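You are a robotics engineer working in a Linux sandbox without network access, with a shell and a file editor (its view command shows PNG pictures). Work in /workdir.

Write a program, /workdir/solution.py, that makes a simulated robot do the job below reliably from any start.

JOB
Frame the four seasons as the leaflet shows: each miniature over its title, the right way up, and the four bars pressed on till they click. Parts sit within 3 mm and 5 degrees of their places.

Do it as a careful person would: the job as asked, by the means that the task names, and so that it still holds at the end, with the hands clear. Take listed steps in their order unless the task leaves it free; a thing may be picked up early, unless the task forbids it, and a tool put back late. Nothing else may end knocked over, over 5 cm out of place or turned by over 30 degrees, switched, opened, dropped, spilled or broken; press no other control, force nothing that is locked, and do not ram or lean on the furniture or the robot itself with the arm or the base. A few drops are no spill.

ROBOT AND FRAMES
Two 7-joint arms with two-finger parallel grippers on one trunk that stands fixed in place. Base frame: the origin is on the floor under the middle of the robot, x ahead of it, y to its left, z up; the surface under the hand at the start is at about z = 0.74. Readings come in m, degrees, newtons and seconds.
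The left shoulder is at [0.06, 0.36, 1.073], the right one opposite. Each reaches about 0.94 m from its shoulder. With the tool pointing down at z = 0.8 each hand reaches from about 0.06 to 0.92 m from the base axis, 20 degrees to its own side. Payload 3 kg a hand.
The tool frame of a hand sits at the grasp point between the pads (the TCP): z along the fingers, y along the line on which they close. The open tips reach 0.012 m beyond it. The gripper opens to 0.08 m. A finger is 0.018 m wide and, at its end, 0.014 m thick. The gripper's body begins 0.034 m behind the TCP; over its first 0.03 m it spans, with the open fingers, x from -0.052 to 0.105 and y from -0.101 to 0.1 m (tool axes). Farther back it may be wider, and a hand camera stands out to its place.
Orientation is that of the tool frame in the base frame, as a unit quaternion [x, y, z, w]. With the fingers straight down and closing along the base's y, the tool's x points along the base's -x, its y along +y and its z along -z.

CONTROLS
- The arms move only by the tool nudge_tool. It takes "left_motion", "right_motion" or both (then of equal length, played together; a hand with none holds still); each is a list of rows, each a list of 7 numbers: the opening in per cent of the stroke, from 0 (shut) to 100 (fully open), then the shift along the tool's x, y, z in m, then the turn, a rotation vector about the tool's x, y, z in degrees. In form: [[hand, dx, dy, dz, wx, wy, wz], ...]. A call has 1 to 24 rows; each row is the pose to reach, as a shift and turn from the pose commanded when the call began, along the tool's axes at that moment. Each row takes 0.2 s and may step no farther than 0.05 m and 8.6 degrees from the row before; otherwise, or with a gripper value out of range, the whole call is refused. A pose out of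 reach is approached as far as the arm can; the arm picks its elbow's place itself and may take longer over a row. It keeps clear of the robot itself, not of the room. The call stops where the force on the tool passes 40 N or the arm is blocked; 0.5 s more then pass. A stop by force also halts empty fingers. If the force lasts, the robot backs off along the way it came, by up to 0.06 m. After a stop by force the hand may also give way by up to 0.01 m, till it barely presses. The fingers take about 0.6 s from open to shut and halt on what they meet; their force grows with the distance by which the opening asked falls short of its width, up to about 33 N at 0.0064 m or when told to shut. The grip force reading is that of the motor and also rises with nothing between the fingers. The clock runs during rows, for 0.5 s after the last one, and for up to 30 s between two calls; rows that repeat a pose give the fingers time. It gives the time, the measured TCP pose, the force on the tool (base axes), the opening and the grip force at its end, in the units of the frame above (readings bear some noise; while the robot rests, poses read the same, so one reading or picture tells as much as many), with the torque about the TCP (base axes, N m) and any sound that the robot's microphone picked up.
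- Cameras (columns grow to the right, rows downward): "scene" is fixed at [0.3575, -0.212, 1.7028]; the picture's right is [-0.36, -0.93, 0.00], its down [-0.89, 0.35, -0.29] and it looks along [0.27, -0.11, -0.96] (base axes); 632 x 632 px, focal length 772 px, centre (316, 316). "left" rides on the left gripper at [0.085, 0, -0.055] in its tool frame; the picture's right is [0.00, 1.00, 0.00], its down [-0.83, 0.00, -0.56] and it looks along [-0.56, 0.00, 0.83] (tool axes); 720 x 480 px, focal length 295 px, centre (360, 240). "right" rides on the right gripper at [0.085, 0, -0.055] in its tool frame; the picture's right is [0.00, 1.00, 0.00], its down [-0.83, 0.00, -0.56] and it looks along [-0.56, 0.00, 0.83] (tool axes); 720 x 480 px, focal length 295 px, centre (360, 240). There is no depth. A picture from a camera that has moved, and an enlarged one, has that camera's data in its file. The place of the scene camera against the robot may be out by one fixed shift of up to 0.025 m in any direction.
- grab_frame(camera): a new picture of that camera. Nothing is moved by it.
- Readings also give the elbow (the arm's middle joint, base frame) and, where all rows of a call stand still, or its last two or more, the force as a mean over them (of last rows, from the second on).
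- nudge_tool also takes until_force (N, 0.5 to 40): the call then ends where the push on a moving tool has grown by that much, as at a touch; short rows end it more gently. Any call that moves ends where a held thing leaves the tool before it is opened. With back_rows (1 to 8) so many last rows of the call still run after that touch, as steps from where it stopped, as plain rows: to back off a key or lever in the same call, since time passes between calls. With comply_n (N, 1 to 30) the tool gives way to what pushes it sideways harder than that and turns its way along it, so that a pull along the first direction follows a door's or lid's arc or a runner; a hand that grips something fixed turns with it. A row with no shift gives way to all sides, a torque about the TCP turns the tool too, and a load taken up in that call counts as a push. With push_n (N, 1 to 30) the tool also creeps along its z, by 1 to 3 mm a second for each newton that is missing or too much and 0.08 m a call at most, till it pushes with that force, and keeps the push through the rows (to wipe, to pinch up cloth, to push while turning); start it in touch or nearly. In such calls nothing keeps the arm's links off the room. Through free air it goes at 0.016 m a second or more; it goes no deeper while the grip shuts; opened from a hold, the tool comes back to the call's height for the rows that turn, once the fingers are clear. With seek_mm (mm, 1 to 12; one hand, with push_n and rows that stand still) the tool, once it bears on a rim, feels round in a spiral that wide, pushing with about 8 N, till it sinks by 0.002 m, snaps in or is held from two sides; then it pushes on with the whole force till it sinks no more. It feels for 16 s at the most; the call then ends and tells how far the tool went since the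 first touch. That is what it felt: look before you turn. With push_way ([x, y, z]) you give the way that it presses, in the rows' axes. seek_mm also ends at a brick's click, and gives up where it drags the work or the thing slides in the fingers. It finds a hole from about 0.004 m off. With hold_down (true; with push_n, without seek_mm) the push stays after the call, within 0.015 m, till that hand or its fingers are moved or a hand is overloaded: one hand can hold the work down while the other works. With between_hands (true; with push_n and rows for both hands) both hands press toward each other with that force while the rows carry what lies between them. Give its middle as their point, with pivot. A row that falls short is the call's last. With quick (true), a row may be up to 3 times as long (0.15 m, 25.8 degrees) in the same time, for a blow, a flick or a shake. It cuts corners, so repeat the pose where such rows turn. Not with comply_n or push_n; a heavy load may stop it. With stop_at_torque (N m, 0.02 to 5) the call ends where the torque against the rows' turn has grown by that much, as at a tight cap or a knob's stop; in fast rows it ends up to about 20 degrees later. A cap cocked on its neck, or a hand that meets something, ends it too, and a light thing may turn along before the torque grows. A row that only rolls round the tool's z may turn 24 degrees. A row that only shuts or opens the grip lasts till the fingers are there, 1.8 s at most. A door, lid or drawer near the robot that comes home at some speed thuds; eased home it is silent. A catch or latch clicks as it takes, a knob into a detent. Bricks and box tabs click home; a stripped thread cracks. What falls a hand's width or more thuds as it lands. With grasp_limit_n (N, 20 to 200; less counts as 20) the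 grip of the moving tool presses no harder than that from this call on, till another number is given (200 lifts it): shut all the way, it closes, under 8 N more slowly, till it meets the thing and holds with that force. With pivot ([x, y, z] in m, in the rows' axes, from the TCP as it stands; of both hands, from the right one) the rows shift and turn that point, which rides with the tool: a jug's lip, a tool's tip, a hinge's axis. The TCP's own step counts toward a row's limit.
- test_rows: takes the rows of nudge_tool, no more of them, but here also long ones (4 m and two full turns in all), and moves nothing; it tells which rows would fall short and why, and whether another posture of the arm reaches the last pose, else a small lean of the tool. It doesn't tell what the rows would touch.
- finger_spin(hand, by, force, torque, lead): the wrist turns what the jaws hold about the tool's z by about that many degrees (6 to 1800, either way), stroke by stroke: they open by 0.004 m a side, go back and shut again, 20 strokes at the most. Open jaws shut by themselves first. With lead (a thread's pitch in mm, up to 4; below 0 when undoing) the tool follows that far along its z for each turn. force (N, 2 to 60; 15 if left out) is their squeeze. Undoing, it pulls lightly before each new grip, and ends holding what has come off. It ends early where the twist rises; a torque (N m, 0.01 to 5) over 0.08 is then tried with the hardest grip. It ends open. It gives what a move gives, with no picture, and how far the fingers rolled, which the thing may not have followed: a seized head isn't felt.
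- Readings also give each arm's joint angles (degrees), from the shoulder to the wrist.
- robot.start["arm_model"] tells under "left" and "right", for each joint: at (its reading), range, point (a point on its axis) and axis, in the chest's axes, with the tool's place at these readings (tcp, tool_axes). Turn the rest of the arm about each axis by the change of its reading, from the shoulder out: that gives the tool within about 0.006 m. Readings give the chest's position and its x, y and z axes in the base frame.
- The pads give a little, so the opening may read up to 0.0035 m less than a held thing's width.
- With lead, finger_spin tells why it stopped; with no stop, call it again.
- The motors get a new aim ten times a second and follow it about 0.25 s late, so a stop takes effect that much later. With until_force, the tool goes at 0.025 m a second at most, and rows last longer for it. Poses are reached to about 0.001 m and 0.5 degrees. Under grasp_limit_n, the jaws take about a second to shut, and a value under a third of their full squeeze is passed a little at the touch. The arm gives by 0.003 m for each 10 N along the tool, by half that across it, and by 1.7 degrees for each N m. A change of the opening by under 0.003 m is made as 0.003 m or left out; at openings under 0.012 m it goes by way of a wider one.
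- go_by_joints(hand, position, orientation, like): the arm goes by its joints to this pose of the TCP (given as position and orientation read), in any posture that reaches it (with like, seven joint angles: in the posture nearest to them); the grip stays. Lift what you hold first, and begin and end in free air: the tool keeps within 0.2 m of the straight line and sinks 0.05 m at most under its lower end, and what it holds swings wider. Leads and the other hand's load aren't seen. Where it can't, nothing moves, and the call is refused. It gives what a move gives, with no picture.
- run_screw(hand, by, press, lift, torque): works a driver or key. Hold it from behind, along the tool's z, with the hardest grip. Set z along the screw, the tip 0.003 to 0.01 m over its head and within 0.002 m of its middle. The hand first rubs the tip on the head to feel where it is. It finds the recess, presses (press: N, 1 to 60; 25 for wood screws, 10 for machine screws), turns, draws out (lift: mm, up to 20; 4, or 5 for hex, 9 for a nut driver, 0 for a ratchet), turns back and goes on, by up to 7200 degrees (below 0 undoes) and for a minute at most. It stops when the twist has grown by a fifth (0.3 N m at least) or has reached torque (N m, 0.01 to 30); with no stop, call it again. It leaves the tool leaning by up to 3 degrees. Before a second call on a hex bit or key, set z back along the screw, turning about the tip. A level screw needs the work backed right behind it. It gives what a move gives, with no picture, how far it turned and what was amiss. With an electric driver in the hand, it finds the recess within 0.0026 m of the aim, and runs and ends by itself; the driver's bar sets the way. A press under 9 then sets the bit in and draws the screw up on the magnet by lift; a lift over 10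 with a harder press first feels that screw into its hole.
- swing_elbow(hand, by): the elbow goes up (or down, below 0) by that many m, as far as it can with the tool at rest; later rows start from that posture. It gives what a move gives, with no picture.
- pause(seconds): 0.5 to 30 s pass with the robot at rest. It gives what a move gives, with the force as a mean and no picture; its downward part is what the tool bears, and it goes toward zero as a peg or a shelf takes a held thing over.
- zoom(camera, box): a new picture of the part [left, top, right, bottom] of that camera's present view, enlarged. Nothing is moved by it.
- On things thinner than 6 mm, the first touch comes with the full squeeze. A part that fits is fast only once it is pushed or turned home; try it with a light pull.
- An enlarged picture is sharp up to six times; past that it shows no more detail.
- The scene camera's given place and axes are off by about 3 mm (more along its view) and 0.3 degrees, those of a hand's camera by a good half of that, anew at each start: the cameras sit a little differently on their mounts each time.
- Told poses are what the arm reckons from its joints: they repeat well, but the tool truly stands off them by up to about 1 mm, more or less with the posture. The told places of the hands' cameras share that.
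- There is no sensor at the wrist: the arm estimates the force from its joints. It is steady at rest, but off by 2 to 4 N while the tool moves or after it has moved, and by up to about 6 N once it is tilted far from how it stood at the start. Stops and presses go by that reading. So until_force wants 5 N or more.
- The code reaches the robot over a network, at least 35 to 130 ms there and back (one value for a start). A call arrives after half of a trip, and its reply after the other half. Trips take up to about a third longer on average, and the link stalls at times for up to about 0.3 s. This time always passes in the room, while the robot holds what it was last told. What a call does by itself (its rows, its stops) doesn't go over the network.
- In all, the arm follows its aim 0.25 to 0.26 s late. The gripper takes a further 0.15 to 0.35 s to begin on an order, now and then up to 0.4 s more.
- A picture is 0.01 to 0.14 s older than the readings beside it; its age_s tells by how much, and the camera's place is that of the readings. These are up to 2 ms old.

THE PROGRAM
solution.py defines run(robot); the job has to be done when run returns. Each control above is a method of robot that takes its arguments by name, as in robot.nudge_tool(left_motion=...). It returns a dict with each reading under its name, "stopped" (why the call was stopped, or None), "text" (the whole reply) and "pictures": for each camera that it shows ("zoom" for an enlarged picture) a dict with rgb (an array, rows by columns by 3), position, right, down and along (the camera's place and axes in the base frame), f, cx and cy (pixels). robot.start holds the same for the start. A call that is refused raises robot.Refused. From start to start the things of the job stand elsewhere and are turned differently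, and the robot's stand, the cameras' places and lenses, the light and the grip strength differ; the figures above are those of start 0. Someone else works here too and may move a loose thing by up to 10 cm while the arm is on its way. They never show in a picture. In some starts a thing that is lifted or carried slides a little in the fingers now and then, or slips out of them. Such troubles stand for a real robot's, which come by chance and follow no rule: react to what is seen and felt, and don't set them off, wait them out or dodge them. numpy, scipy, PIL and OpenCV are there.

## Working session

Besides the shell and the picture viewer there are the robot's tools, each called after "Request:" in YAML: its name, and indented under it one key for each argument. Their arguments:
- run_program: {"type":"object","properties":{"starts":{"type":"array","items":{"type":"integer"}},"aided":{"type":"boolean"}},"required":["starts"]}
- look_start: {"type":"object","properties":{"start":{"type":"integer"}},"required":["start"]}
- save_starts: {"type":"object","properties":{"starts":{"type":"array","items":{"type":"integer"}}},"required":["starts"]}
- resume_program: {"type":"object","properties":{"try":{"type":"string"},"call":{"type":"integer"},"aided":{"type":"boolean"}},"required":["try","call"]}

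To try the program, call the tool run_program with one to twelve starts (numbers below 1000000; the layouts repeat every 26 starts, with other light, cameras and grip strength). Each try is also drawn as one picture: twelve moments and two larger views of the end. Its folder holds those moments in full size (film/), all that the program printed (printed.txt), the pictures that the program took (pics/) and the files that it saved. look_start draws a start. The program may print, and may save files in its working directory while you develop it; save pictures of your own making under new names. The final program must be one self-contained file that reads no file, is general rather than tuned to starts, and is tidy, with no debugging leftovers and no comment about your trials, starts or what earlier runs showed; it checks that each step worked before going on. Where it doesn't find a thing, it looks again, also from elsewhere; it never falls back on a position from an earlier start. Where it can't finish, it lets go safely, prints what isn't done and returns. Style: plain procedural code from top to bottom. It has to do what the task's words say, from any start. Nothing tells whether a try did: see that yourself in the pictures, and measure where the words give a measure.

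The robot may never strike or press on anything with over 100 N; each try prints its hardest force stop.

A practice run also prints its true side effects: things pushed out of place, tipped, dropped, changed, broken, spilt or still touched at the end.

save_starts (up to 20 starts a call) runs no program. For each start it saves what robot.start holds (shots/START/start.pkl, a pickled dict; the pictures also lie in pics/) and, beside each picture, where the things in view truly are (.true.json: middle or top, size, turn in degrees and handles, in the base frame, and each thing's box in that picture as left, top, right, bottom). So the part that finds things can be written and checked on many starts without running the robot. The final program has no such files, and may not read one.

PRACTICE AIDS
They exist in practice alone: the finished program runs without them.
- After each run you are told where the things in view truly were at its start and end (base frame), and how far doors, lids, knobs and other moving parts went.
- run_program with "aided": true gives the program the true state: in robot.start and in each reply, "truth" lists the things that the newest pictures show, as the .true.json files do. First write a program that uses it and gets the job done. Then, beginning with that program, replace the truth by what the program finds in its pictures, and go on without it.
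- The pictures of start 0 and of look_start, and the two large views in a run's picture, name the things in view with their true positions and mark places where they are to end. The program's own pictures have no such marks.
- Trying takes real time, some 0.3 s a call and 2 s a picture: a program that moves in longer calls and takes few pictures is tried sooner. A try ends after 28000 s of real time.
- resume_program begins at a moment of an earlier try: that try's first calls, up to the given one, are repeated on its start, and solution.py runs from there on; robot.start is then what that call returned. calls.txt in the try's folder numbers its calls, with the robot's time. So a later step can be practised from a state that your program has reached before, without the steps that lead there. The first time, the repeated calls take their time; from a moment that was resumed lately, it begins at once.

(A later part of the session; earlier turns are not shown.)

```bash
cd /workdir/dev; cat src/p2.py
```

```text
# ---------------------------------------------------------------- pictures

def make_view(picture, screen):
    """A picture with its camera's told pose, its colour gradients and the boxes that screen it."""
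    told = shift(*picture["position"])
    axes = np.column_stack([picture[name] for name in ("right", "down", "along")])
    told[:3, :3] = Rotation.from_matrix(axes).as_matrix()
    rgb = np.asarray(picture["rgb"], np.float32)
    smooth = cv2.GaussianBlur(rgb, (0, 0), 0.7)
    slopes = [cv2.Sobel(smooth, cv2.CV_32F, dx, 1 - dx, scale=1 / 8) for dx in (1, 0)]
    return Record(rgb=rgb, slopes=slopes, told=told, f=picture["f"], screen=screen,
                  centre=np.array([picture["cx"], picture["cy"]]))


def project(view, camera, points):
    seen = local(camera, points)
    return view.centre + view.f * seen[..., :2] / np.maximum(seen[..., 2:], 1e-4)


def in_picture(view, pixels, margin=0.0):
    size = np.array(view.rgb.shape[1::-1])
    return ((pixels > margin) & (pixels < size - margin)).all(-1)


def sample(image, pixels):
    pixels = np.clip(pixels - 0.5, -10, 10000).astype(np.float32)
    return cv2.remap(image, pixels, None, cv2.INTER_CUBIC, borderMode=cv2.BORDER_REPLICATE)


def tones(rgb):
    """Brightness, warmth and greenness as logarithms: exposure and colour cast only add to them."""
    red, green, blue = np.moveaxis(np.log(np.maximum(np.asarray(rgb, np.float32), 0) + 8), -1, 0)
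    return np.stack([(red + green + blue) / 3, red - blue, 1.5 * green - 0.75 * (red + blue)], -1)


def plan_view(view, camera, area, height, cell):
    """The picture laid out on a level plane: columns along x, rows along y."""
    xs, ys = np.arange(area[0], area[1], cell), np.arange(area[2], area[3], cell)
    points = np.stack([*np.meshgrid(xs, ys), np.full((len(ys), len(xs)), height)], -1)
    pixels = project(view, camera, points)
    seen = in_picture(view, pixels)
    seen[seen] = ~hidden(camera[:3, 3], points[seen], view.screen, 0.002)
    blur = 0.4 * cell * view.f / max(camera[2, 3] - height, 0.05)
    rgb = sample(cv2.GaussianBlur(view.rgb, (0, 0), blur), pixels)
    if seen.any():
        rgb[~seen] = np.median(rgb[seen], axis=0)
    return Record(rgb=rgb, tones=tones(rgb), seen=seen, points=points, cell=cell)


# ---------------------------------------------------------------- finding things roughly

def canvas(size, rim, cell):
    """Coordinates, four to a cell, over a rectangle and a rim round it."""
    counts = np.round((np.array(size[:2]) + 2 * rim) / cell).astype(int) * 4
    return np.meshgrid(*[(np.arange(n) - (n - 1) / 2) * cell / 4 for n in counts])


def shrunk(rgb):
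    small = cv2.resize(rgb, None, fx=0.25, fy=0.25, interpolation=cv2.INTER_AREA)
    return tones(cv2.GaussianBlur(small, (0, 0), 0.6))


def miniature_pattern(season, cell):
    """The painting: birches left, a bush right, ground below; with some table round it."""
    x, y = canvas(SIZE[season], 0.005, cell)
    sky, ground, crown, bush = PAINT[season]
    rgb = np.full((*x.shape, 3), sky, np.float32)
    rgb[y < -0.011] = ground
    rgb[np.hypot((x - 0.019) / 0.011, (y + 0.005) / 0.008) < 1] = bush
    rgb[np.hypot((x + 0.0105) / 0.020, (y - 0.0065) / 0.0155) < 1] = crown
    for trunk in (-0.016, -0.0105, -0.005):
        rgb[(abs(x - trunk) < 0.0006) & (abs(y - 0.001) < 0.015)] = TRUNK_RGB
    rgb[(abs(x) > SIZE[season][0] / 2) | (abs(y) > SIZE[season][1] / 2)] = TABLE_RGB
    return shrunk(rgb)


def board_pattern(cell, filled):
    """The board with its mat and titles, and with the parts of the filled seats."""
    x, y = canvas(BOARD, 0.006, cell)
    rgb = np.full((*x.shape, 3), TABLE_RGB, np.float32)
    rgb[(abs(x) < BOARD[0] / 2) & (abs(y) < BOARD[1] / 2)] = WOOD_RGB
    rgb[(abs(x) < MAT[0] / 2) & (abs(y) < MAT[1] / 2)] = MAT_RGB
    for seat, (kind, left, up, yaw) in enumerate(SEATS):
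        half = SIZE[kind][1::-1] / 2 if yaw else SIZE[kind][:2] / 2
        inside = (abs(x - left) < half[0]) & (abs(y - up) < half[1])
        if kind in SEASONS:
            rgb[inside] = np.mean(PAINT[kind], axis=0) if seat in filled else WOOD_RGB
            rgb[(abs(x - left) < 0.026) & (abs(y - up + 0.0325) < 0.0045)] = TITLE_RGB
        elif seat in filled:
            rgb[inside] = np.array(WOOD_RGB) * 0.55
    return shrunk(rgb)


def strip_pattern(kind, cell):
    x, y = canvas(SIZE[kind], 0.02, cell)
    return np.float32((abs(x) < SIZE[kind][0] / 2) & (abs(y) < SIZE[kind][1] / 2))[2::4, 2::4]


def best_matches(plan, patterns, step, allowed):
    """For each pattern: the score, middle and turn of its best match where the middle is allowed."""
    rows, columns = plan.seen.shape
    side = int(np.hypot(rows, columns))
    best = {name: (-1.0, plan.points[0, 0], 0.0) for name in patterns}
    for yaw in np.arange(0, 180, step):
        warp = cv2.getRotationMatrix2D(((columns - 1) / 2, (rows - 1) / 2), yaw, 1)
        warp[:, 2] += (side - columns) / 2, (side - rows) / 2
        image = cv2.warpAffine(plan.tones, warp, (side, side), borderMode=cv2.BORDER_REPLICATE)
        mask = cv2.warpAffine(allowed.astype(np.uint8), warp, (side, side), flags=cv2.INTER_NEAREST)
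        for (name, pattern), flip in itertools.product(patterns.items(), (0, 180)):
            height, width = pattern.shape[:2]
            left, top, wide, high = cv2.boundingRect(mask)
            left, top = max(left - width // 2, 0), max(top - height // 2, 0)
            part = image[top:top + high + height - 1, left:left + wide + width - 1]
            if part.shape[0] < height or part.shape[1] < width:
                continue
            scores = cv2.matchTemplate(part, np.rot90(pattern, flip // 90).copy(), cv2.TM_CCOEFF_NORMED)
            scores *= mask[top + height // 2:, left + width // 2:][:len(scores), :scores.shape[1]]
            _, score, _, (column, row) = cv2.minMaxLoc(scores)
            if score > best[name][0]:
                middle = (left + column + (width - 1) / 2, top + row + (height - 1) / 2, 1)
                offset = cv2.invertAffineTransform(warp) @ middle * plan.cell
                best[name] = score, plan.points[0, 0] + (*offset, 0), yaw + flip
    return best


def find_stripes(plan, allowed):
    """Thin, straight gold lines on a dark ground, as (middle, turn, length)."""
    light = cv2.GaussianBlur(np.log(plan.rgb[..., :2].mean(-1).clip(0) + 8), (0, 0), 0.7)
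    disc = cv2.getStructuringElement(cv2.MORPH_ELLIPSE, (int(0.013 / plan.cell) | 1,) * 2)
    ridge = cv2.morphologyEx(light, cv2.MORPH_TOPHAT, disc)
    warmth = cv2.GaussianBlur(plan.tones[..., 1], (0, 0), 1) - np.median(plan.tones[..., 1])
    gold = (ridge > 0.25) & (warmth > 0.15) & allowed & plan.seen
    stripes = []
    lines = cv2.HoughLinesP(gold.astype(np.uint8), 1, np.pi / 360, int(0.06 / plan.cell),
                            minLineLength=0.10 / plan.cell, maxLineGap=0.003 / plan.cell)
    points, weights = plan.points[gold], ridge[gold]
    for line in [] if lines is None else lines[:, 0]:
        ends = plan.points[line[1], line[0]], plan.points[line[3], line[2]]
        middle, along = np.mean(ends, axis=0), (ends[1] - ends[0]) / np.linalg.norm(ends[1] - ends[0])
        for _ in range(3):
            near = np.flatnonzero(abs(np.cross(points - middle, along)[:, 2]) < 0.0025)
            near = near[np.argsort((points[near] - middle) @ along)]
            steps = (points[near] - middle) @ along
            runs = np.r_[0, np.cumsum(np.diff(steps) > 0.0045)]
            near = near[runs == runs[abs(steps).argmin()]]
            middle = np.average(points[near], axis=0, weights=weights[near])
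            along = np.linalg.svd(points[near] - middle, full_matrices=False)[2][0]
        steps = (points[near] - middle) @ along
        middle = middle + along * (steps.min() + steps.max()) / 2
        if all(np.linalg.norm(middle - other[0]) > 0.008 for other in stripes):
            stripes.append((middle, np.degrees(np.arctan2(along[1], along[0])), np.ptp(steps)))
    return stripes


def find_limits(plan, board):
    """The y of the wall and of the leaflet's side, the x of its foot and of the table's front; the bare table."""
    warmth = cv2.GaussianBlur(plan.tones[..., 1], (0, 0), 1)
    on_board = local(board, plan.points)
    middle_strip = (abs(on_board[..., 0]) < 0.005) & (abs(on_board[..., 1]) < 0.06) & plan.seen
    table = np.quantile(warmth[plan.seen], 0.25)
    bare = (warmth < table + 0.4 * (np.median(warmth[middle_strip]) - table)) & plan.seen
    _, labels, stats, _ = cv2.connectedComponentsWithStats(bare.astype(np.uint8))
    bare = labels == 1 + stats[1:, cv2.CC_STAT_AREA].argmax()
    x, y = plan.points[..., 0], plan.points[..., 1]
    wall = np.median(np.where(bare, y, np.inf).min(0)[bare.sum(0) > 0.2 / plan.cell])
    across = (y[:, 0] > wall + 0.18) & (y[:, 0] < wall + 0.50)
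    foot = np.quantile(np.where(bare, x, -np.inf).max(1)[across], 0.7) - LEAFLET_LIP
    side = y[bare & (x > foot + 0.02) & (y < wall + 0.18)].max(initial=wall)
    front = np.median(np.where(bare, x, np.inf).min(1)[across])
    return wall, side, foot, front, bare


# ---------------------------------------------------------------- measuring things exactly

# When an edge is sought, by the sine of the angle under which the side below it is seen.
ALWAYS, SIDE_HIDDEN, SIDE_SEEN = (-1, 1), (-1, 0.01), (0.01, 1)
SIDE_GLIMPSED, SIDE_SHOWN = (0.01, 0.5), (0.12, 1)
BEVEL_HIDDEN, BEVEL_SHOWN = (-1, -0.65), (-0.65, 1)

# How the colour changes outward across an edge.
ANY_CHANGE, LESS_BLUE, LESS_WARM, LESS_GOLD = (0, 0, 0), (0, 0, -1), (-0.7, 0, 0.7), (-0.7, -0.7, 0)

# How far a pose may be off its guess: shifts, then turns.
LYING_FLAT = (0.01, 0.01, 0.0005, 0.2, 0.2, 5)
NEARLY_FLAT = (0.01, 0.01, 0.003, 1, 1, 5)
PROPPED_MINIATURE = (0.02, 0.02, 0.02, 15, 15, 10)
PROPPED_BAR = (0.01, 0.005, 0.002, 0.3, 1.5, 3)
TRIANGULATED = (0.005, 0.0005, 0.0005, 0.3, 0.3, 0.3)
HELD_SQUARE = (0.005, 0.002, 0.004, 0.5, 4, 0.5)
IN_SEAT = (0.0006, 0.0006, 0.00001, 0.01, 0.01, 0.5)

# The sizes of detail, in mm, by which a painting is first found and then located exactly.
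COARSE, FINE = (0.7, 5), (0.5, 1.5)


def rectangle(pose, size, when, change, spacing=0.005, inward=False):
    """Edge marks round a rectangle, one a row: point, way along, way out, when seen, colour change."""
    marks = []
    for axis, side in itertools.product((0, 1), (-1, 1)):
        along, out = np.eye(3)[axis], np.eye(3)[1 - axis] * side
        count = max(int(size[axis] / spacing), 4 if size[axis] > 0.01 else 1)
        for step in ((np.arange(count) + 0.5) / count - 0.5) * (size[axis] - 0.003):
            point = along * step + out * size[1 - axis] / 2
            marks.append([*placed(pose, point), *pose[:3, :3] @ along,
                          *pose[:3, :3] @ (-out if inward else out), *when, *change])
    return np.array(marks)


def top_marks(pose, kind, spacing=0.005):
    """The rim of a miniature's painting, or the sides of a bar's stripe."""
    size, top = SIZE[kind], pose @ shift(z=SIZE[kind][2])
    if kind in SEASONS:
        return np.vstack([rectangle(top, size - 2 * BEVEL, SIDE_HIDDEN, ANY_CHANGE, spacing),
                          rectangle(top @ shift(z=-BEVEL), size, SIDE_SEEN, ANY_CHANGE, spacing)])
    return rectangle(top, (size[0], STRIPE_WIDTH), ALWAYS, LESS_GOLD, spacing)[:-2]


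def part_marks(kind):
    size = SIZE[kind]
    if kind in SEASONS:
        sides = rectangle(shift(z=CHAMFER), size, SIDE_SHOWN, ANY_CHANGE)
        return np.vstack([top_marks(shift(), kind, 0.003), sides])
    if kind in UPRIGHT:
        return rectangle(shift(z=size[2]), size - 0.0003, ALWAYS, ANY_CHANGE, 0.004)
    sides = rectangle(shift(z=size[2]), size - 0.0003, SIDE_HIDDEN, ANY_CHANGE)
    return np.vstack([top_marks(shift(), kind), sides[sides[:, 3] != 0]])


def bevel_marks(kind):
    """A miniature's outline as it shows from close by, where its pale bevel stands out from the table."""
    size = SIZE[kind]
    return np.vstack([rectangle(shift(z=size[2] - BEVEL), size, BEVEL_SHOWN, LESS_GOLD, 0.002),
                      rectangle(shift(z=size[2]), size - 2 * BEVEL, BEVEL_HIDDEN, ANY_CHANGE, 0.002)])


def moved_marks(pose, marks):
    return np.hstack([placed(pose, marks[:, :3]), marks[:, 3:6] @ pose[:3, :3].T,
                      marks[:, 6:9] @ pose[:3, :3].T, marks[:, 9:]])


def seat_on_board(seat):
    _, x, y, yaw = SEATS[seat]
    return lying(x, y, BOARD[2], yaw)


def board_marks(filled):
    """The edges of the board, and those of the parts that lie in its seats at the given poses."""
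    marks = [rectangle(shift(z=MAT[2]), MAT, ALWAYS, LESS_BLUE),
             rectangle(shift(z=BOARD[2] - 0.0002), BOARD, SIDE_HIDDEN, LESS_WARM),
             rectangle(shift(z=BOARD[2] - 0.0002), BOARD - 0.0007, SIDE_GLIMPSED, LESS_GOLD)]
    for seat, (kind, x, y, _) in enumerate(SEATS):
        if seat in filled:
            marks.append(top_marks(filled[seat], kind))
        elif kind in SEASONS:
            marks.append(rectangle(shift(x, y, MAT[2]), WINDOW, SIDE_HIDDEN, LESS_BLUE, inward=True))
    return np.vstack(marks)


def find_edges(view, marks, pose, boxes, reach):
    """Searches across each visible mark for its edge; gives marks, edge pixels, normals, strengths."""
    camera = view.camera
    eye, points = camera[:3, 3], placed(pose, marks[:, :3])
    along, out = marks[:, 3:6] @ pose[:3, :3].T, marks[:, 6:9] @ pose[:3, :3].T
    facing = ((eye - points) * out).sum(1) / np.linalg.norm(eye - points, axis=1)
    due = (facing > marks[:, 9]) & (facing < marks[:, 10]) & in_picture(view, project(view, camera, points), 4)
    due &= ~hidden(eye, points, view.screen, 0.0015) & ~hidden(eye, points, boxes, 0.001)
    marks, points, along, out = marks[due], points[due], along[due], out[due]
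    if not len(marks):
        return marks, np.zeros((0, 2)), np.zeros((0, 2)), np.zeros(0)
    pixels = project(view, camera, points)
    tangent = project(view, camera, points + 0.001 * along) - pixels
    normal = tangent[:, ::-1] * (1, -1) / np.linalg.norm(tangent, axis=1, keepdims=True)
    normal *= np.sign(((project(view, camera, points + 0.001 * out) - pixels) * normal).sum(1))[:, None]
    radius = np.maximum(reach * view.f / np.linalg.norm(eye - points, axis=1), 2.0)
    steps = np.linspace(-1, 1, 49)
    probes = pixels[:, None] + (radius[:, None] * steps)[..., None] * normal[:, None]
    change = np.mean([sample(view.slopes[axis], probes + k * tangent[:, None]) * normal[:, axis, None, None]
                      for k in (-1.2, -0.6, 0, 0.6, 1.2) for axis in (0, 1)], axis=0) * 2
    strength = np.where(marks[:, 11:].any(1)[:, None], (change * marks[:, None, 11:]).sum(-1),
                        np.linalg.norm(change, axis=-1))
    peaks = (strength[:, 1:-1] >= strength[:, :-2]) & (strength[:, 1:-1] > strength[:, 2:])
    best = (np.where(peaks, strength[:, 1:-1], 0) * (1 - 0.6 * steps[1:-1] ** 2)).argmax(1)
    rows = np.arange(len(marks))
    before, at, after = (strength[rows, best + k] for k in range(3))
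    offset = np.clip(0.5 * (after - before) / np.maximum(2 * at - before - after, 1e-6), -0.5, 0.5)
    found = pixels + (radius * (steps[best + 1] + offset * (steps[1] - steps[0])))[:, None] * normal
    return marks, found, normal, np.where(peaks[rows, best], at, 0)


def misses(view, camera, pose, edges):
    """By how many pixels each mark misses its edge."""
    marks, found, normal, _ = edges
    return ((project(view, camera, placed(pose, marks[:, :3])) - found) * normal).sum(1)


def adjust(errors, values, spread, trust, tolerance):
    """Robust least squares; the values are expected to be near 0, within their spread."""
    for _ in range(5):
        now = errors(values)
        slopes = 25 * np.column_stack([errors(values + step) - errors(values - step) for step in np.diag(spread / 50)])
        weighted = slopes.T * trust / (1 + (now / tolerance) ** 2) ** 2
        values = values - spread * np.linalg.solve(weighted @ slopes + np.eye(len(values)),
                                                   weighted @ now + values / spread)
    return values


def trust_in(edges):
    return np.clip(edges[3] / 4 - 0.25, 0, 1)


def settle(view, marks, guess, spread, boxes, reach):
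    """Moves the guessed pose onto the edges; gives the pose and the share of marks that agree."""
    values, spread = np.zeros(6), np.array(spread, float)
    pixel = np.linalg.norm(view.camera[:3, 3] - guess[:3, 3]) / view.f
    for radius in [reach, reach] + [r for r in (0.004, 0.002, 0.001) if r < reach] + [0.0007]:
        edges = find_edges(view, marks, guess @ twist(values), boxes, radius)
        if len(edges[0]) < 15:
            return guess, 0.0
        values = adjust(lambda v: misses(view, view.camera, guess @ twist(v), edges), values, spread,
                        trust_in(edges), max(radius / pixel, 1.2))
    pose = guess @ twist(values)
    edges = find_edges(view, marks, pose, boxes, 0.0015)
    if len(edges[0]) < 15:
        return guess, 0.0
    agree = (abs(misses(view, view.camera, pose, edges)) < max(0.0004 / pixel, 0.8)) & (edges[3] > 2)
    lengthwise = abs(edges[0][:, 3:6] @ marks[0, 3:6]) > 0.7
    return pose, np.mean([agree[group].mean() for group in (lengthwise, ~lengthwise) if group.sum() > 3])


def fit(view, marks, guess, spread, boxes, reach):
    """The best pose from searches of growing width round the guess, with its quality."""
    results = []
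    for width in (0.001, 0.002, 0.004, 0.008, 0.016):
        if width <= reach and all(quality < 0.93 for _, quality in results):
            results.append(settle(view, marks, guess, spread, boxes, width))
    return max(results, key=lambda result: result[1])


def stripe_slide(view, kind, pose, boxes):
    """How far the bar lies along itself from the pose, by its stripe's ends; None if none is seen."""
    length, _, height = SIZE[kind]
    steps, across = np.arange(-150, 151) * 0.0001, np.arange(-12, 13) * 0.0005
    slides, weights = [], []
    for side in (-1, 1):
        x, y = np.meshgrid(side * (length / 2 - STRIPE_INSET + steps), across)
        points = placed(pose, np.stack([x, y, np.full_like(x, height)], -1))
        pixels = project(view, view.camera, points)
        colour = tones(sample(view.rgb, pixels))
        yellow = 0.75 * colour[..., 1] + colour[..., 2] / 3
        stripe = yellow[abs(across) < 0.0013].mean(0) - yellow[abs(across) > 0.0033].mean(0)
        drop = np.convolve(stripe, np.repeat([-1, 1], 30) / 30, "valid")
        end = drop.argmax() + 30
        seen = in_picture(view, pixels[12, end], 3)
        seen &= not hidden(view.camera[:3, 3], points[12, [end]], view.screen + boxes, 0.002).any()
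        if seen and drop.max() > 0.3 * max(stripe[:end].mean(), 0.3) and 0 < drop.argmax() < len(drop) - 1:
            slides.append(side * steps[end])
            weights.append(np.sum((pixels[12, end + 5] - pixels[12, end - 5]) ** 2))
    return np.average(slides, weights=weights) if slides else None


def lacks_stripe(view, kind, pose):
    """Tells whether the picture shows the top of a bar at this pose, and no stripe on it."""
    length, _, height = SIZE[kind]
    x, y = np.meshgrid(np.linspace(-0.45, 0.45, 30) * length, (-0.0055, 0, 0.0055))
    pixels = project(view, view.camera, placed(pose, np.stack([x, y, np.full_like(x, height)], -1)))
    left, middle, right = tones(sample(view.rgb, pixels))[..., 0]
    return in_picture(view, pixels).all() and np.quantile(middle - np.maximum(left, right), 0.6) < 0.15


def fit_bar(view, kind, frame, offset, spread, boxes, reach, needs_end=True):
    """Finds a bar near frame @ offset by its sides and its stripe; gives the moved frame and the quality."""
    marks = moved_marks(offset, part_marks(kind))
    if kind in UPRIGHT:
        return fit(view, marks, frame, spread, boxes, reach)
    for width in (reach, 0.001):
        frame, quality = fit(view, marks, frame, spread, boxes, width)
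        slide = stripe_slide(view, kind, frame @ offset, boxes)
        if slide is None:
            return frame, 0.0 if needs_end else quality
        frame = frame @ offset @ shift(slide) @ np.linalg.inv(offset)
    return frame, quality


def face_picture(view, rgb, pose, rim=0.0):
    """The painting of a miniature at this pose as seen straight on, a millimetre to a cell."""
    size = SIZE[SEASONS[0]]
    x, y = (grid[1::4, 1::4] + 0.001 / 8 for grid in canvas(size, rim - 0.001, 0.001))
    points = placed(pose, np.stack([x, y, np.full_like(x, size[2])], -1))
    return tones(sample(rgb, project(view, view.camera, points)))


def softened(view, pose):
    """The picture, blurred to about a millimetre at the pose."""
    return cv2.GaussianBlur(view.rgb, (0, 0), 0.0005 * view.f / np.linalg.norm((view.camera - pose)[:3, 3]))


def detail(face, band=COARSE):
    """The pattern of a face without its shading, scaled to unit contrast."""
    pattern = cv2.GaussianBlur(face, (0, 0), band[0]) - cv2.GaussianBlur(face, (0, 0), band[1])
    return pattern / (pattern.std() + 1e-6)


def best_slide(view, rgb, wanted, pose, rim):
    """The shift along its face, up to the rim, at which the pose best shows the wanted detail; with its score."""
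    around = detail(face_picture(view, rgb, pose, rim))
    _, score, _, place = cv2.minMaxLoc(cv2.matchTemplate(around, wanted, cv2.TM_CCOEFF_NORMED))
    return score, shift(*(np.array(place) * 0.001 - rim))


def fit_face(view, face, frame, offset, spread, starts=((0,) * 6,)):
    """Finds a known painting near frame @ offset; gives the moved frame and the likeness."""
    rgb, wanted = softened(view, frame @ offset), {band: detail(face, band) for band in (COARSE, FINE)}
    candidates = []
    for start in starts:
        score, slide = best_slide(view, rgb, wanted[COARSE], frame @ twist(start) @ offset, 0.016)
        candidates.append((score, untwist(twist(start) @ offset @ slide @ np.linalg.inv(offset))))

    def errors(band, values):
        return (detail(face_picture(view, rgb, frame @ twist(values) @ offset), band) - wanted[band]).ravel()

    def refined(band, values):
        for _ in range(2):
            values = adjust(functools.partial(errors, band), values, np.array(spread), 0.1, 3.0)
        return values

    def likeness(values):
        return 1 - np.mean(errors(COARSE, values) ** 2) / 2

    candidates = sorted(candidates, key=lambda candidate: -candidate[0])[:3]
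    values = refined(FINE, max((refined(COARSE, values) for _, values in candidates), key=likeness))
    return frame @ twist(values), likeness(values)


def seek_face(view, face, point):
    """Finds a known painting within 0.03 m of the point, however it is turned or tilted."""
    rgb, wanted, candidates = softened(view, shift(*point)), detail(face), []
    leans = [shift()] + [turn(22 * np.cos(way), 22 * np.sin(way)) for way in np.radians(range(0, 360, 45))]
    for yaw, lean in itertools.product(range(0, 360, 12), leans):
        pose = lying(*point, yaw) @ lean
        score, slide = best_slide(view, rgb, wanted, pose, 0.03)
        candidates.append((score, pose @ slide))
    return max((fit_face(view, face, pose, np.eye(4), PROPPED_MINIATURE)
                for _, pose in sorted(candidates, key=lambda candidate: -candidate[0])[:4]),
               key=lambda result: result[1])
```

```bash
cd /workdir/dev; cat src/dbg.py; cat build.sh; cat sum.sh; cat resume.sh; cat ed.py; grep -n "underside" src/*.py; grep -n "corners(block" src_v031/*.py
```

```text
# ---- debug tail
import time as _t
_print, _L = print, []
def print(*a): _L.append(' '.join(str(x) for x in a))
np.set_printoptions(precision=2, suppress=True, linewidth=160)
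_fit, _send, _look, _N, _W, _ff, _mg = fit, send, look, [0, 0], [], fit_face, measure_grip
tilt_of = lambda P: angle_between(P[:3, 2], np.array([0, 0, 1.]))
_K = (1e3, 1e3, 1e3, 1, 1, 1)
def _who():
    import sys
    f = sys._getframe(2)
    while f.f_code.co_name in ('fit_part', '<genexpr>'): f = f.f_back
    return f.f_code.co_name
def fit(view, marks, guess, spread, boxes, reach):
    import sys
    pose, q = _fit(view, marks, guess, spread, boxes, reach)
    who = sys._getframe(1).f_code.co_name
    d = untwist(between(guess, pose)) * _K
    if who not in ('sight_miniatures', 'calibrate', 'fit_board', 'fit_bar', 'finish') or (q < 0.75 and who != 'fit_bar'): print(f'  fit {who} pic{_N[1]} q={q:.2f} d={d}')
    if who != 'fit_bar': _N.append((_N[1], who, view.camera, pose, guess, marks.astype("f4"), boxes))
    return pose, q
def fit_face(view, face, frame, offset, spread, *starts):
    import sys
    pose, q = _ff(view, face, frame, offset, spread, *starts)
    who = _who()
    if who == 'seek_face': return pose, q
    if who not in ('measure_grip', 'check_windows', 'sight_miniatures') or .5 < q < .85: print(f'  face {who} pic{_N[1]} q={q:.2f} d={untwist(between(frame, pose)) * _K}')
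    if who != 'measure_grip': _N.append((_N[1], who, view.camera, pose @ offset, frame @ offset, part_marks('summer').astype("f4"), []))
    return pose, q
_fb = fit_bar
def fit_bar(view, kind, frame, offset, spread, boxes, reach, *a):
    import sys
    pose, q = _fb(view, kind, frame, offset, spread, boxes, reach, *a)
    who = _who()
    if who == 'triangulate' and spread is not TRIANGULATED: return pose, q
    if who not in ('measure_grip', 'sight_bars', 'inspect') or (q < .7 and who == 'sight_bars'): print(f'  bar {who} pic{_N[1]} q={q:.2f} d={untwist(between(frame, pose)) * _K}')
    if who not in ('measure_grip', 'inspect'): _N.append((_N[1], who, view.camera, pose @ offset, frame @ offset, part_marks(kind).astype("f4"), boxes))
    return pose, q
def measure_grip(world, **k):
    g = world.grip
    try: _mg(world, **k)
    finally:
        k = world.held.kind; v = _V[0]
        q = settle(v, part_marks(k), world.hand @ world.grip, np.full(6, 1e-6), [], .0007)[1]
        print(f'  grip {k} pic{_N[1]} edge q={q:.2f} w={world.width} d={untwist(world.grip @ np.linalg.inv(g)) * _K}')
        _N.append((_N[1], 'grip', v.camera, world.hand @ world.grip, world.hand @ g, part_marks(k).astype("f4"), []))
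_V, _E = [None], [1, 0, 0]
_te = tuck_elbow
def tuck_elbow(world):
    q = world.joints; _te(world); _E[2] += 1
    print(f'  tuck {q.round().astype(int)} -> {world.joints.round().astype(int)} room {elbow_room(world, q):.3f} -> {elbow_room(world, world.joints):.3f} z {world.hand[2, 3]:.3f}')
def send(world, poses, **options):
    r = _send(world, poses, **options); _N[0] += 1
    if not _W: _W.append(world)
    _E[0] = min(_E[0], elbow_room(world, world.joints)); _E[1] = max(_E[1], abs(world.joints[2]))
    snd = [l for l in r['text'].split('\n') if not l.startswith(('left', 'right', 'chest', 'time'))]
    snd = [l for l in snd if not l.startswith(('stop', 'hardest'))]
    if 'passed its limit' in str(r['stopped']) or 'blocked' in str(r['stopped']) or any('snap' not in l for l in snd): import sys; print('! t', r['time_s'], sys._getframe(1).f_code.co_name, sys._getframe(2).f_code.co_name, str(r['stopped'])[:70], snd)
    if r['stopped'] or snd: print(f"  t={r['time_s']} {str(r['stopped'])[11:75]} {snd} F={r['right_ft_force']} w={world.width}")
    return r
_P = []
def look(world, box=None):
    v = _V[0] = _look(world, box); _N[1] += 1
    cv2.imwrite(f'v{_N[1]:03d}.jpg', v.rgb[..., ::-1].astype('u1'), [1, 95])
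    _P.append(dict(told=v.told, camera=v.camera, f=v.f, centre=v.centre, hand=world.hand, width=world.width, board=world.board, grip=world.grip,
                   held=world.held and world.held.kind, filled=dict(world.filled), loose=[(p.kind, p.pose) for p in world.loose], table=world.table))
    return v
def _wrap(name, show):
    f = globals()[name]
    def g(*a, **k):
        t = _t.process_time()
        try: r = f(*a, **k)
        except Trouble as e: print(f'{name} TROUBLE {e}'); raise
        print(f'{name} [{_t.process_time() - t:.1f}s]', show(r, *a)); return r
    globals()[name] = g
_p = lambda P: f'({P[0,3]:.3f},{P[1,3]:.3f},{P[2,3]:.4f},{yaw_of(P):.0f})'
_wrap('survey', lambda r, w, *a: f'board {_p(w.board)} wall {w.wall:.3f} side {w.side:.3f} foot {w.foot:.3f} front {w.front:.3f} clutter {w.clutter.n} ' + ' '.join(p.kind[:3] + _p(p.pose) for p in w.loose))
_wrap('inspect', lambda r, w, p, e: f'{p.kind} found {r} sure {p.sure} propped {p.propped} {_p(p.pose)} tilt {tilt_of(p.pose):.1f} pic{_N[1]}')
_wrap('calibrate', lambda r, w: f'mount {untwist(w.mount) * (1e3, 1e3, 1e3, 1, 1, 1)} table {w.table:.4f}')
_wrap('next_move', lambda r, w, *a: f'seat {a[0]} {r[0].kind} {r[1] and Rotation.from_matrix((r[1].pose @ DOWN)[:3, :3]).as_euler("ZYX", degrees=True)} place {None if r[2] is None else _p(r[2])}')
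_wrap('pick', lambda r, w, p, g: f'{p.kind} w={w.width} stance {stance_of(w.hand)} grip {untwist(w.grip @ g.squared) * (1e3, 1e3, 1e3, 1, 1, 1)}')
_wrap('seek_face', lambda r, v, f, pt: f'{pt} q={r[1]:.2f} {_p(r[0])} tilt {tilt_of(r[0]):.0f}')
_wrap('dragging_hand', lambda r, w, p, s: f'{p.kind} {_p(p.pose)} slide {s[:2, 3] * 1e3} stance {stance_of(r)}')
_se, _lo = seat_error, lower
def seat_error(world, seat, pose):
    import sys
    e = _se(world, seat, pose); who = sys._getframe(1).f_code.co_name
    if who == 'line_up': print('  ERR', e * _K)
    if who == 'lies_in_seat' and sys._getframe(2).f_code.co_name == 'finish': print('SEATED', e * _K)
    return e
def lower(world, seat, h):
    r = _lo(world, seat, h); print('  LOW', _se(world, seat, world.hand @ world.grip) * _K, round(r * 1e3, 1)); return r
_DROP, _follow = [], follow
def follow(world, stances, step, *a):
    if _DROP and a and world.held:
        share = _DROP.pop(0)
        if share:
            poses = sweep(stances, step); n = max(int(share * len(poses)), 2)
            while n > 21: send(world, poses[:20]); poses = poses[20:]; n -= 20
            rows = rows_for(world.hand, (poses + poses[-1:] * 3)[:n + 3], 0)
            for row in rows[n - 1:]: row[0] = min(100 * (world.span + 0.012) / STROKE, 100)
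            r = world.robot.nudge_tool(right_motion=rows); world.hand = pose_in(r, 'right'); send(world, [world.hand] * 8)
            print('DROP', world.held.kind, _p(world.hand @ world.grip), world.width)
            raise Trouble(f'dropped the {world.held.kind}')
    return _follow(world, stances, step, *a)
_ml = move_left
def move_left(world, goal, opening, *a):
    w = _ml(world, goal, opening, *a); r = _LAST[0]
    print(f"  left w={w} off={untwist(between(goal, pose_in(r, 'left'))) * _K} F={r['left_ft_force']} q={np.round(r['left_joint angles']).astype(int)}")
    return w
_C, _S, _LAST = [0], {}, [None]
class _Count:
    def __init__(self, robot): self._r = robot
    def __getattr__(self, name):
        a = getattr(self._r, name)
        if name in ('start', 'Refused'): return a
        def f(**k):
            r = _LAST[0] = a(**k); _C[0] += 1; return r
        return f
def _keep(name):
    f = globals()[name]
    def g(world, *a):
        import pickle
        _S[_C[0]] = name, a, pickle.dumps({k: v for k, v in vars(world).items() if k not in ('robot', 'frame')})
        print(f'@{_C[0]} {name}')
        return f(world, *a)
    globals()[name] = g
_keep('survey'); _keep('insert')
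_run = run
def _resume(robot, folder, call, extra):
    import pickle
    name, a, state = pickle.load(open(f'/workdir/runs/{folder}/S.pkl', 'rb'))[call]
    world = Record(robot=robot, frame=Record(rgb=np.zeros((480, 720, 3)), **pickle.load(open(f'/workdir/runs/{folder}/S.pkl', 'rb'))['frame']), **pickle.loads(state))
    _C[0] = call; _W.append(world)
    if not hasattr(world, 'last_seen'): world.last_seen = {k: seat_pose(world, i) for i, k in enumerate(SEASONS)}
    if not hasattr(world, 'side'): world.side = world.wall
    if not hasattr(world, 'left'): world.left = hand_pose(LEFT_REST)
    if not hasattr(world, 'arm'):
        world.arm = arm_model(pickle.load(open('/workdir/shots/8/start.pkl', 'rb')))
    world.joints = np.array(robot.start['right_joint angles']) if 'right_joint angles' in robot.start else world.joints
    if extra: return extra(world, *a)
    if name == 'insert':
        try: part = world.held; insert(world, *a); finish(world, *a, part)
        except Trouble as e: print(f'Looking again: {e}'); recover(world)
    work(world)
_RESUME = None
def run(robot):
    import pickle, traceback
    try: _resume(_Count(robot), *_RESUME) if _RESUME else _run(_Count(robot))
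    except Exception: print(traceback.format_exc()[-500:]); _print(traceback.format_exc()[-500:])
    _S['frame'] = dict(f=_W[0].frame.f, centre=_W[0].frame.centre); pickle.dump(_S, open('S.pkl', 'wb'))
    pickle.dump((_P, _N[2:]), open('P.pkl', 'wb')); pickle.dump(_W[0].faces, open('faces.pkl', 'wb'))
    open('log.txt', 'w').write('\n'.join(_L)); _print(*[l for l in _L if l.startswith(('Look', 'Not', 'The', '!'))][-8:], sep='\n')
    _print('END filled', list(_W[0].filled), 'elbow', np.round(_E, 3).tolist(), 'cpu', round(_t.process_time()))
#!/bin/sh
cd /workdir/dev/src
if [ "$1" = final ]; then cat p1.py p2.py p3.py p4.py > ../../solution.py; else cat p1.py p2.py p3.py p4.py dbg.py > ../../solution.py; fi
python -m py_compile ../../solution.py && wc -l ../../solution.py
#!/bin/sh
# usage: sum.sh FOLDER [pattern]
grep -E "${2:-next_move|LOW|PRESS|SEATED|Looking|heard: [^s]|left the tool|Trace|Error}" /workdir/runs/$1/log.txt | sed 's/ (right hand): the force on the tool changed by as much as//; s/  */ /g' | cut -c1-${3:-150}
#!/bin/sh
# usage: resume.sh FOLDER CALL [extra-file]
cd /workdir; dev/build.sh >/dev/null
if [ -n "$3" ]; then cat $3 >> solution.py; echo "_RESUME = ('$1', $2, _extra)" >> solution.py; else echo "_RESUME = ('$1', $2, None)" >> solution.py; fi
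def edit(p, *pairs):
    p='/workdir/dev/src/'+p+'.py'; s=open(p).read()
    for a,b in pairs:
        assert s.count(a)==1,(p,a,s.count(a))
        s=s.replace(a,b)
    open(p,'w').write(s)
def swap(p, start, end, new):
    p='/workdir/dev/src/'+p+'.py'; s=open(p).read()
    i=s.index(start); j=s.index(end,i+1) if end else len(s)
    open(p,'w').write(s[:i]+new+s[j:])
src/p1.py:6:Poses are 4 x 4 matrices; a part's origin is the middle of its underside. Units: m, degrees, N.
src/p3.py:56:def underside(kind):
src/p3.py:278:        points = np.vstack([points, placed(world.grip, underside(world.held.kind))])
src/p3.py:440:                sure = quality > 0.6 and gap_to(block(world.board, BOARD), placed(guess, underside(kind))).min() > 0
src/p3.py:505:        heights = placed(pose, underside(part.kind))[:, 2] - world.table
src/p4.py:62:    points = placed(pose, underside(part.kind))
src/p4.py:372:    return placed(between(seat_pose(world, seat), world.hand @ world.grip), underside(world.held.kind))[:, 2].max()
src_v031/p3.py:465:        heights = corners(block(pose, SIZE[part.kind]))[::2, 2] - world.table
```

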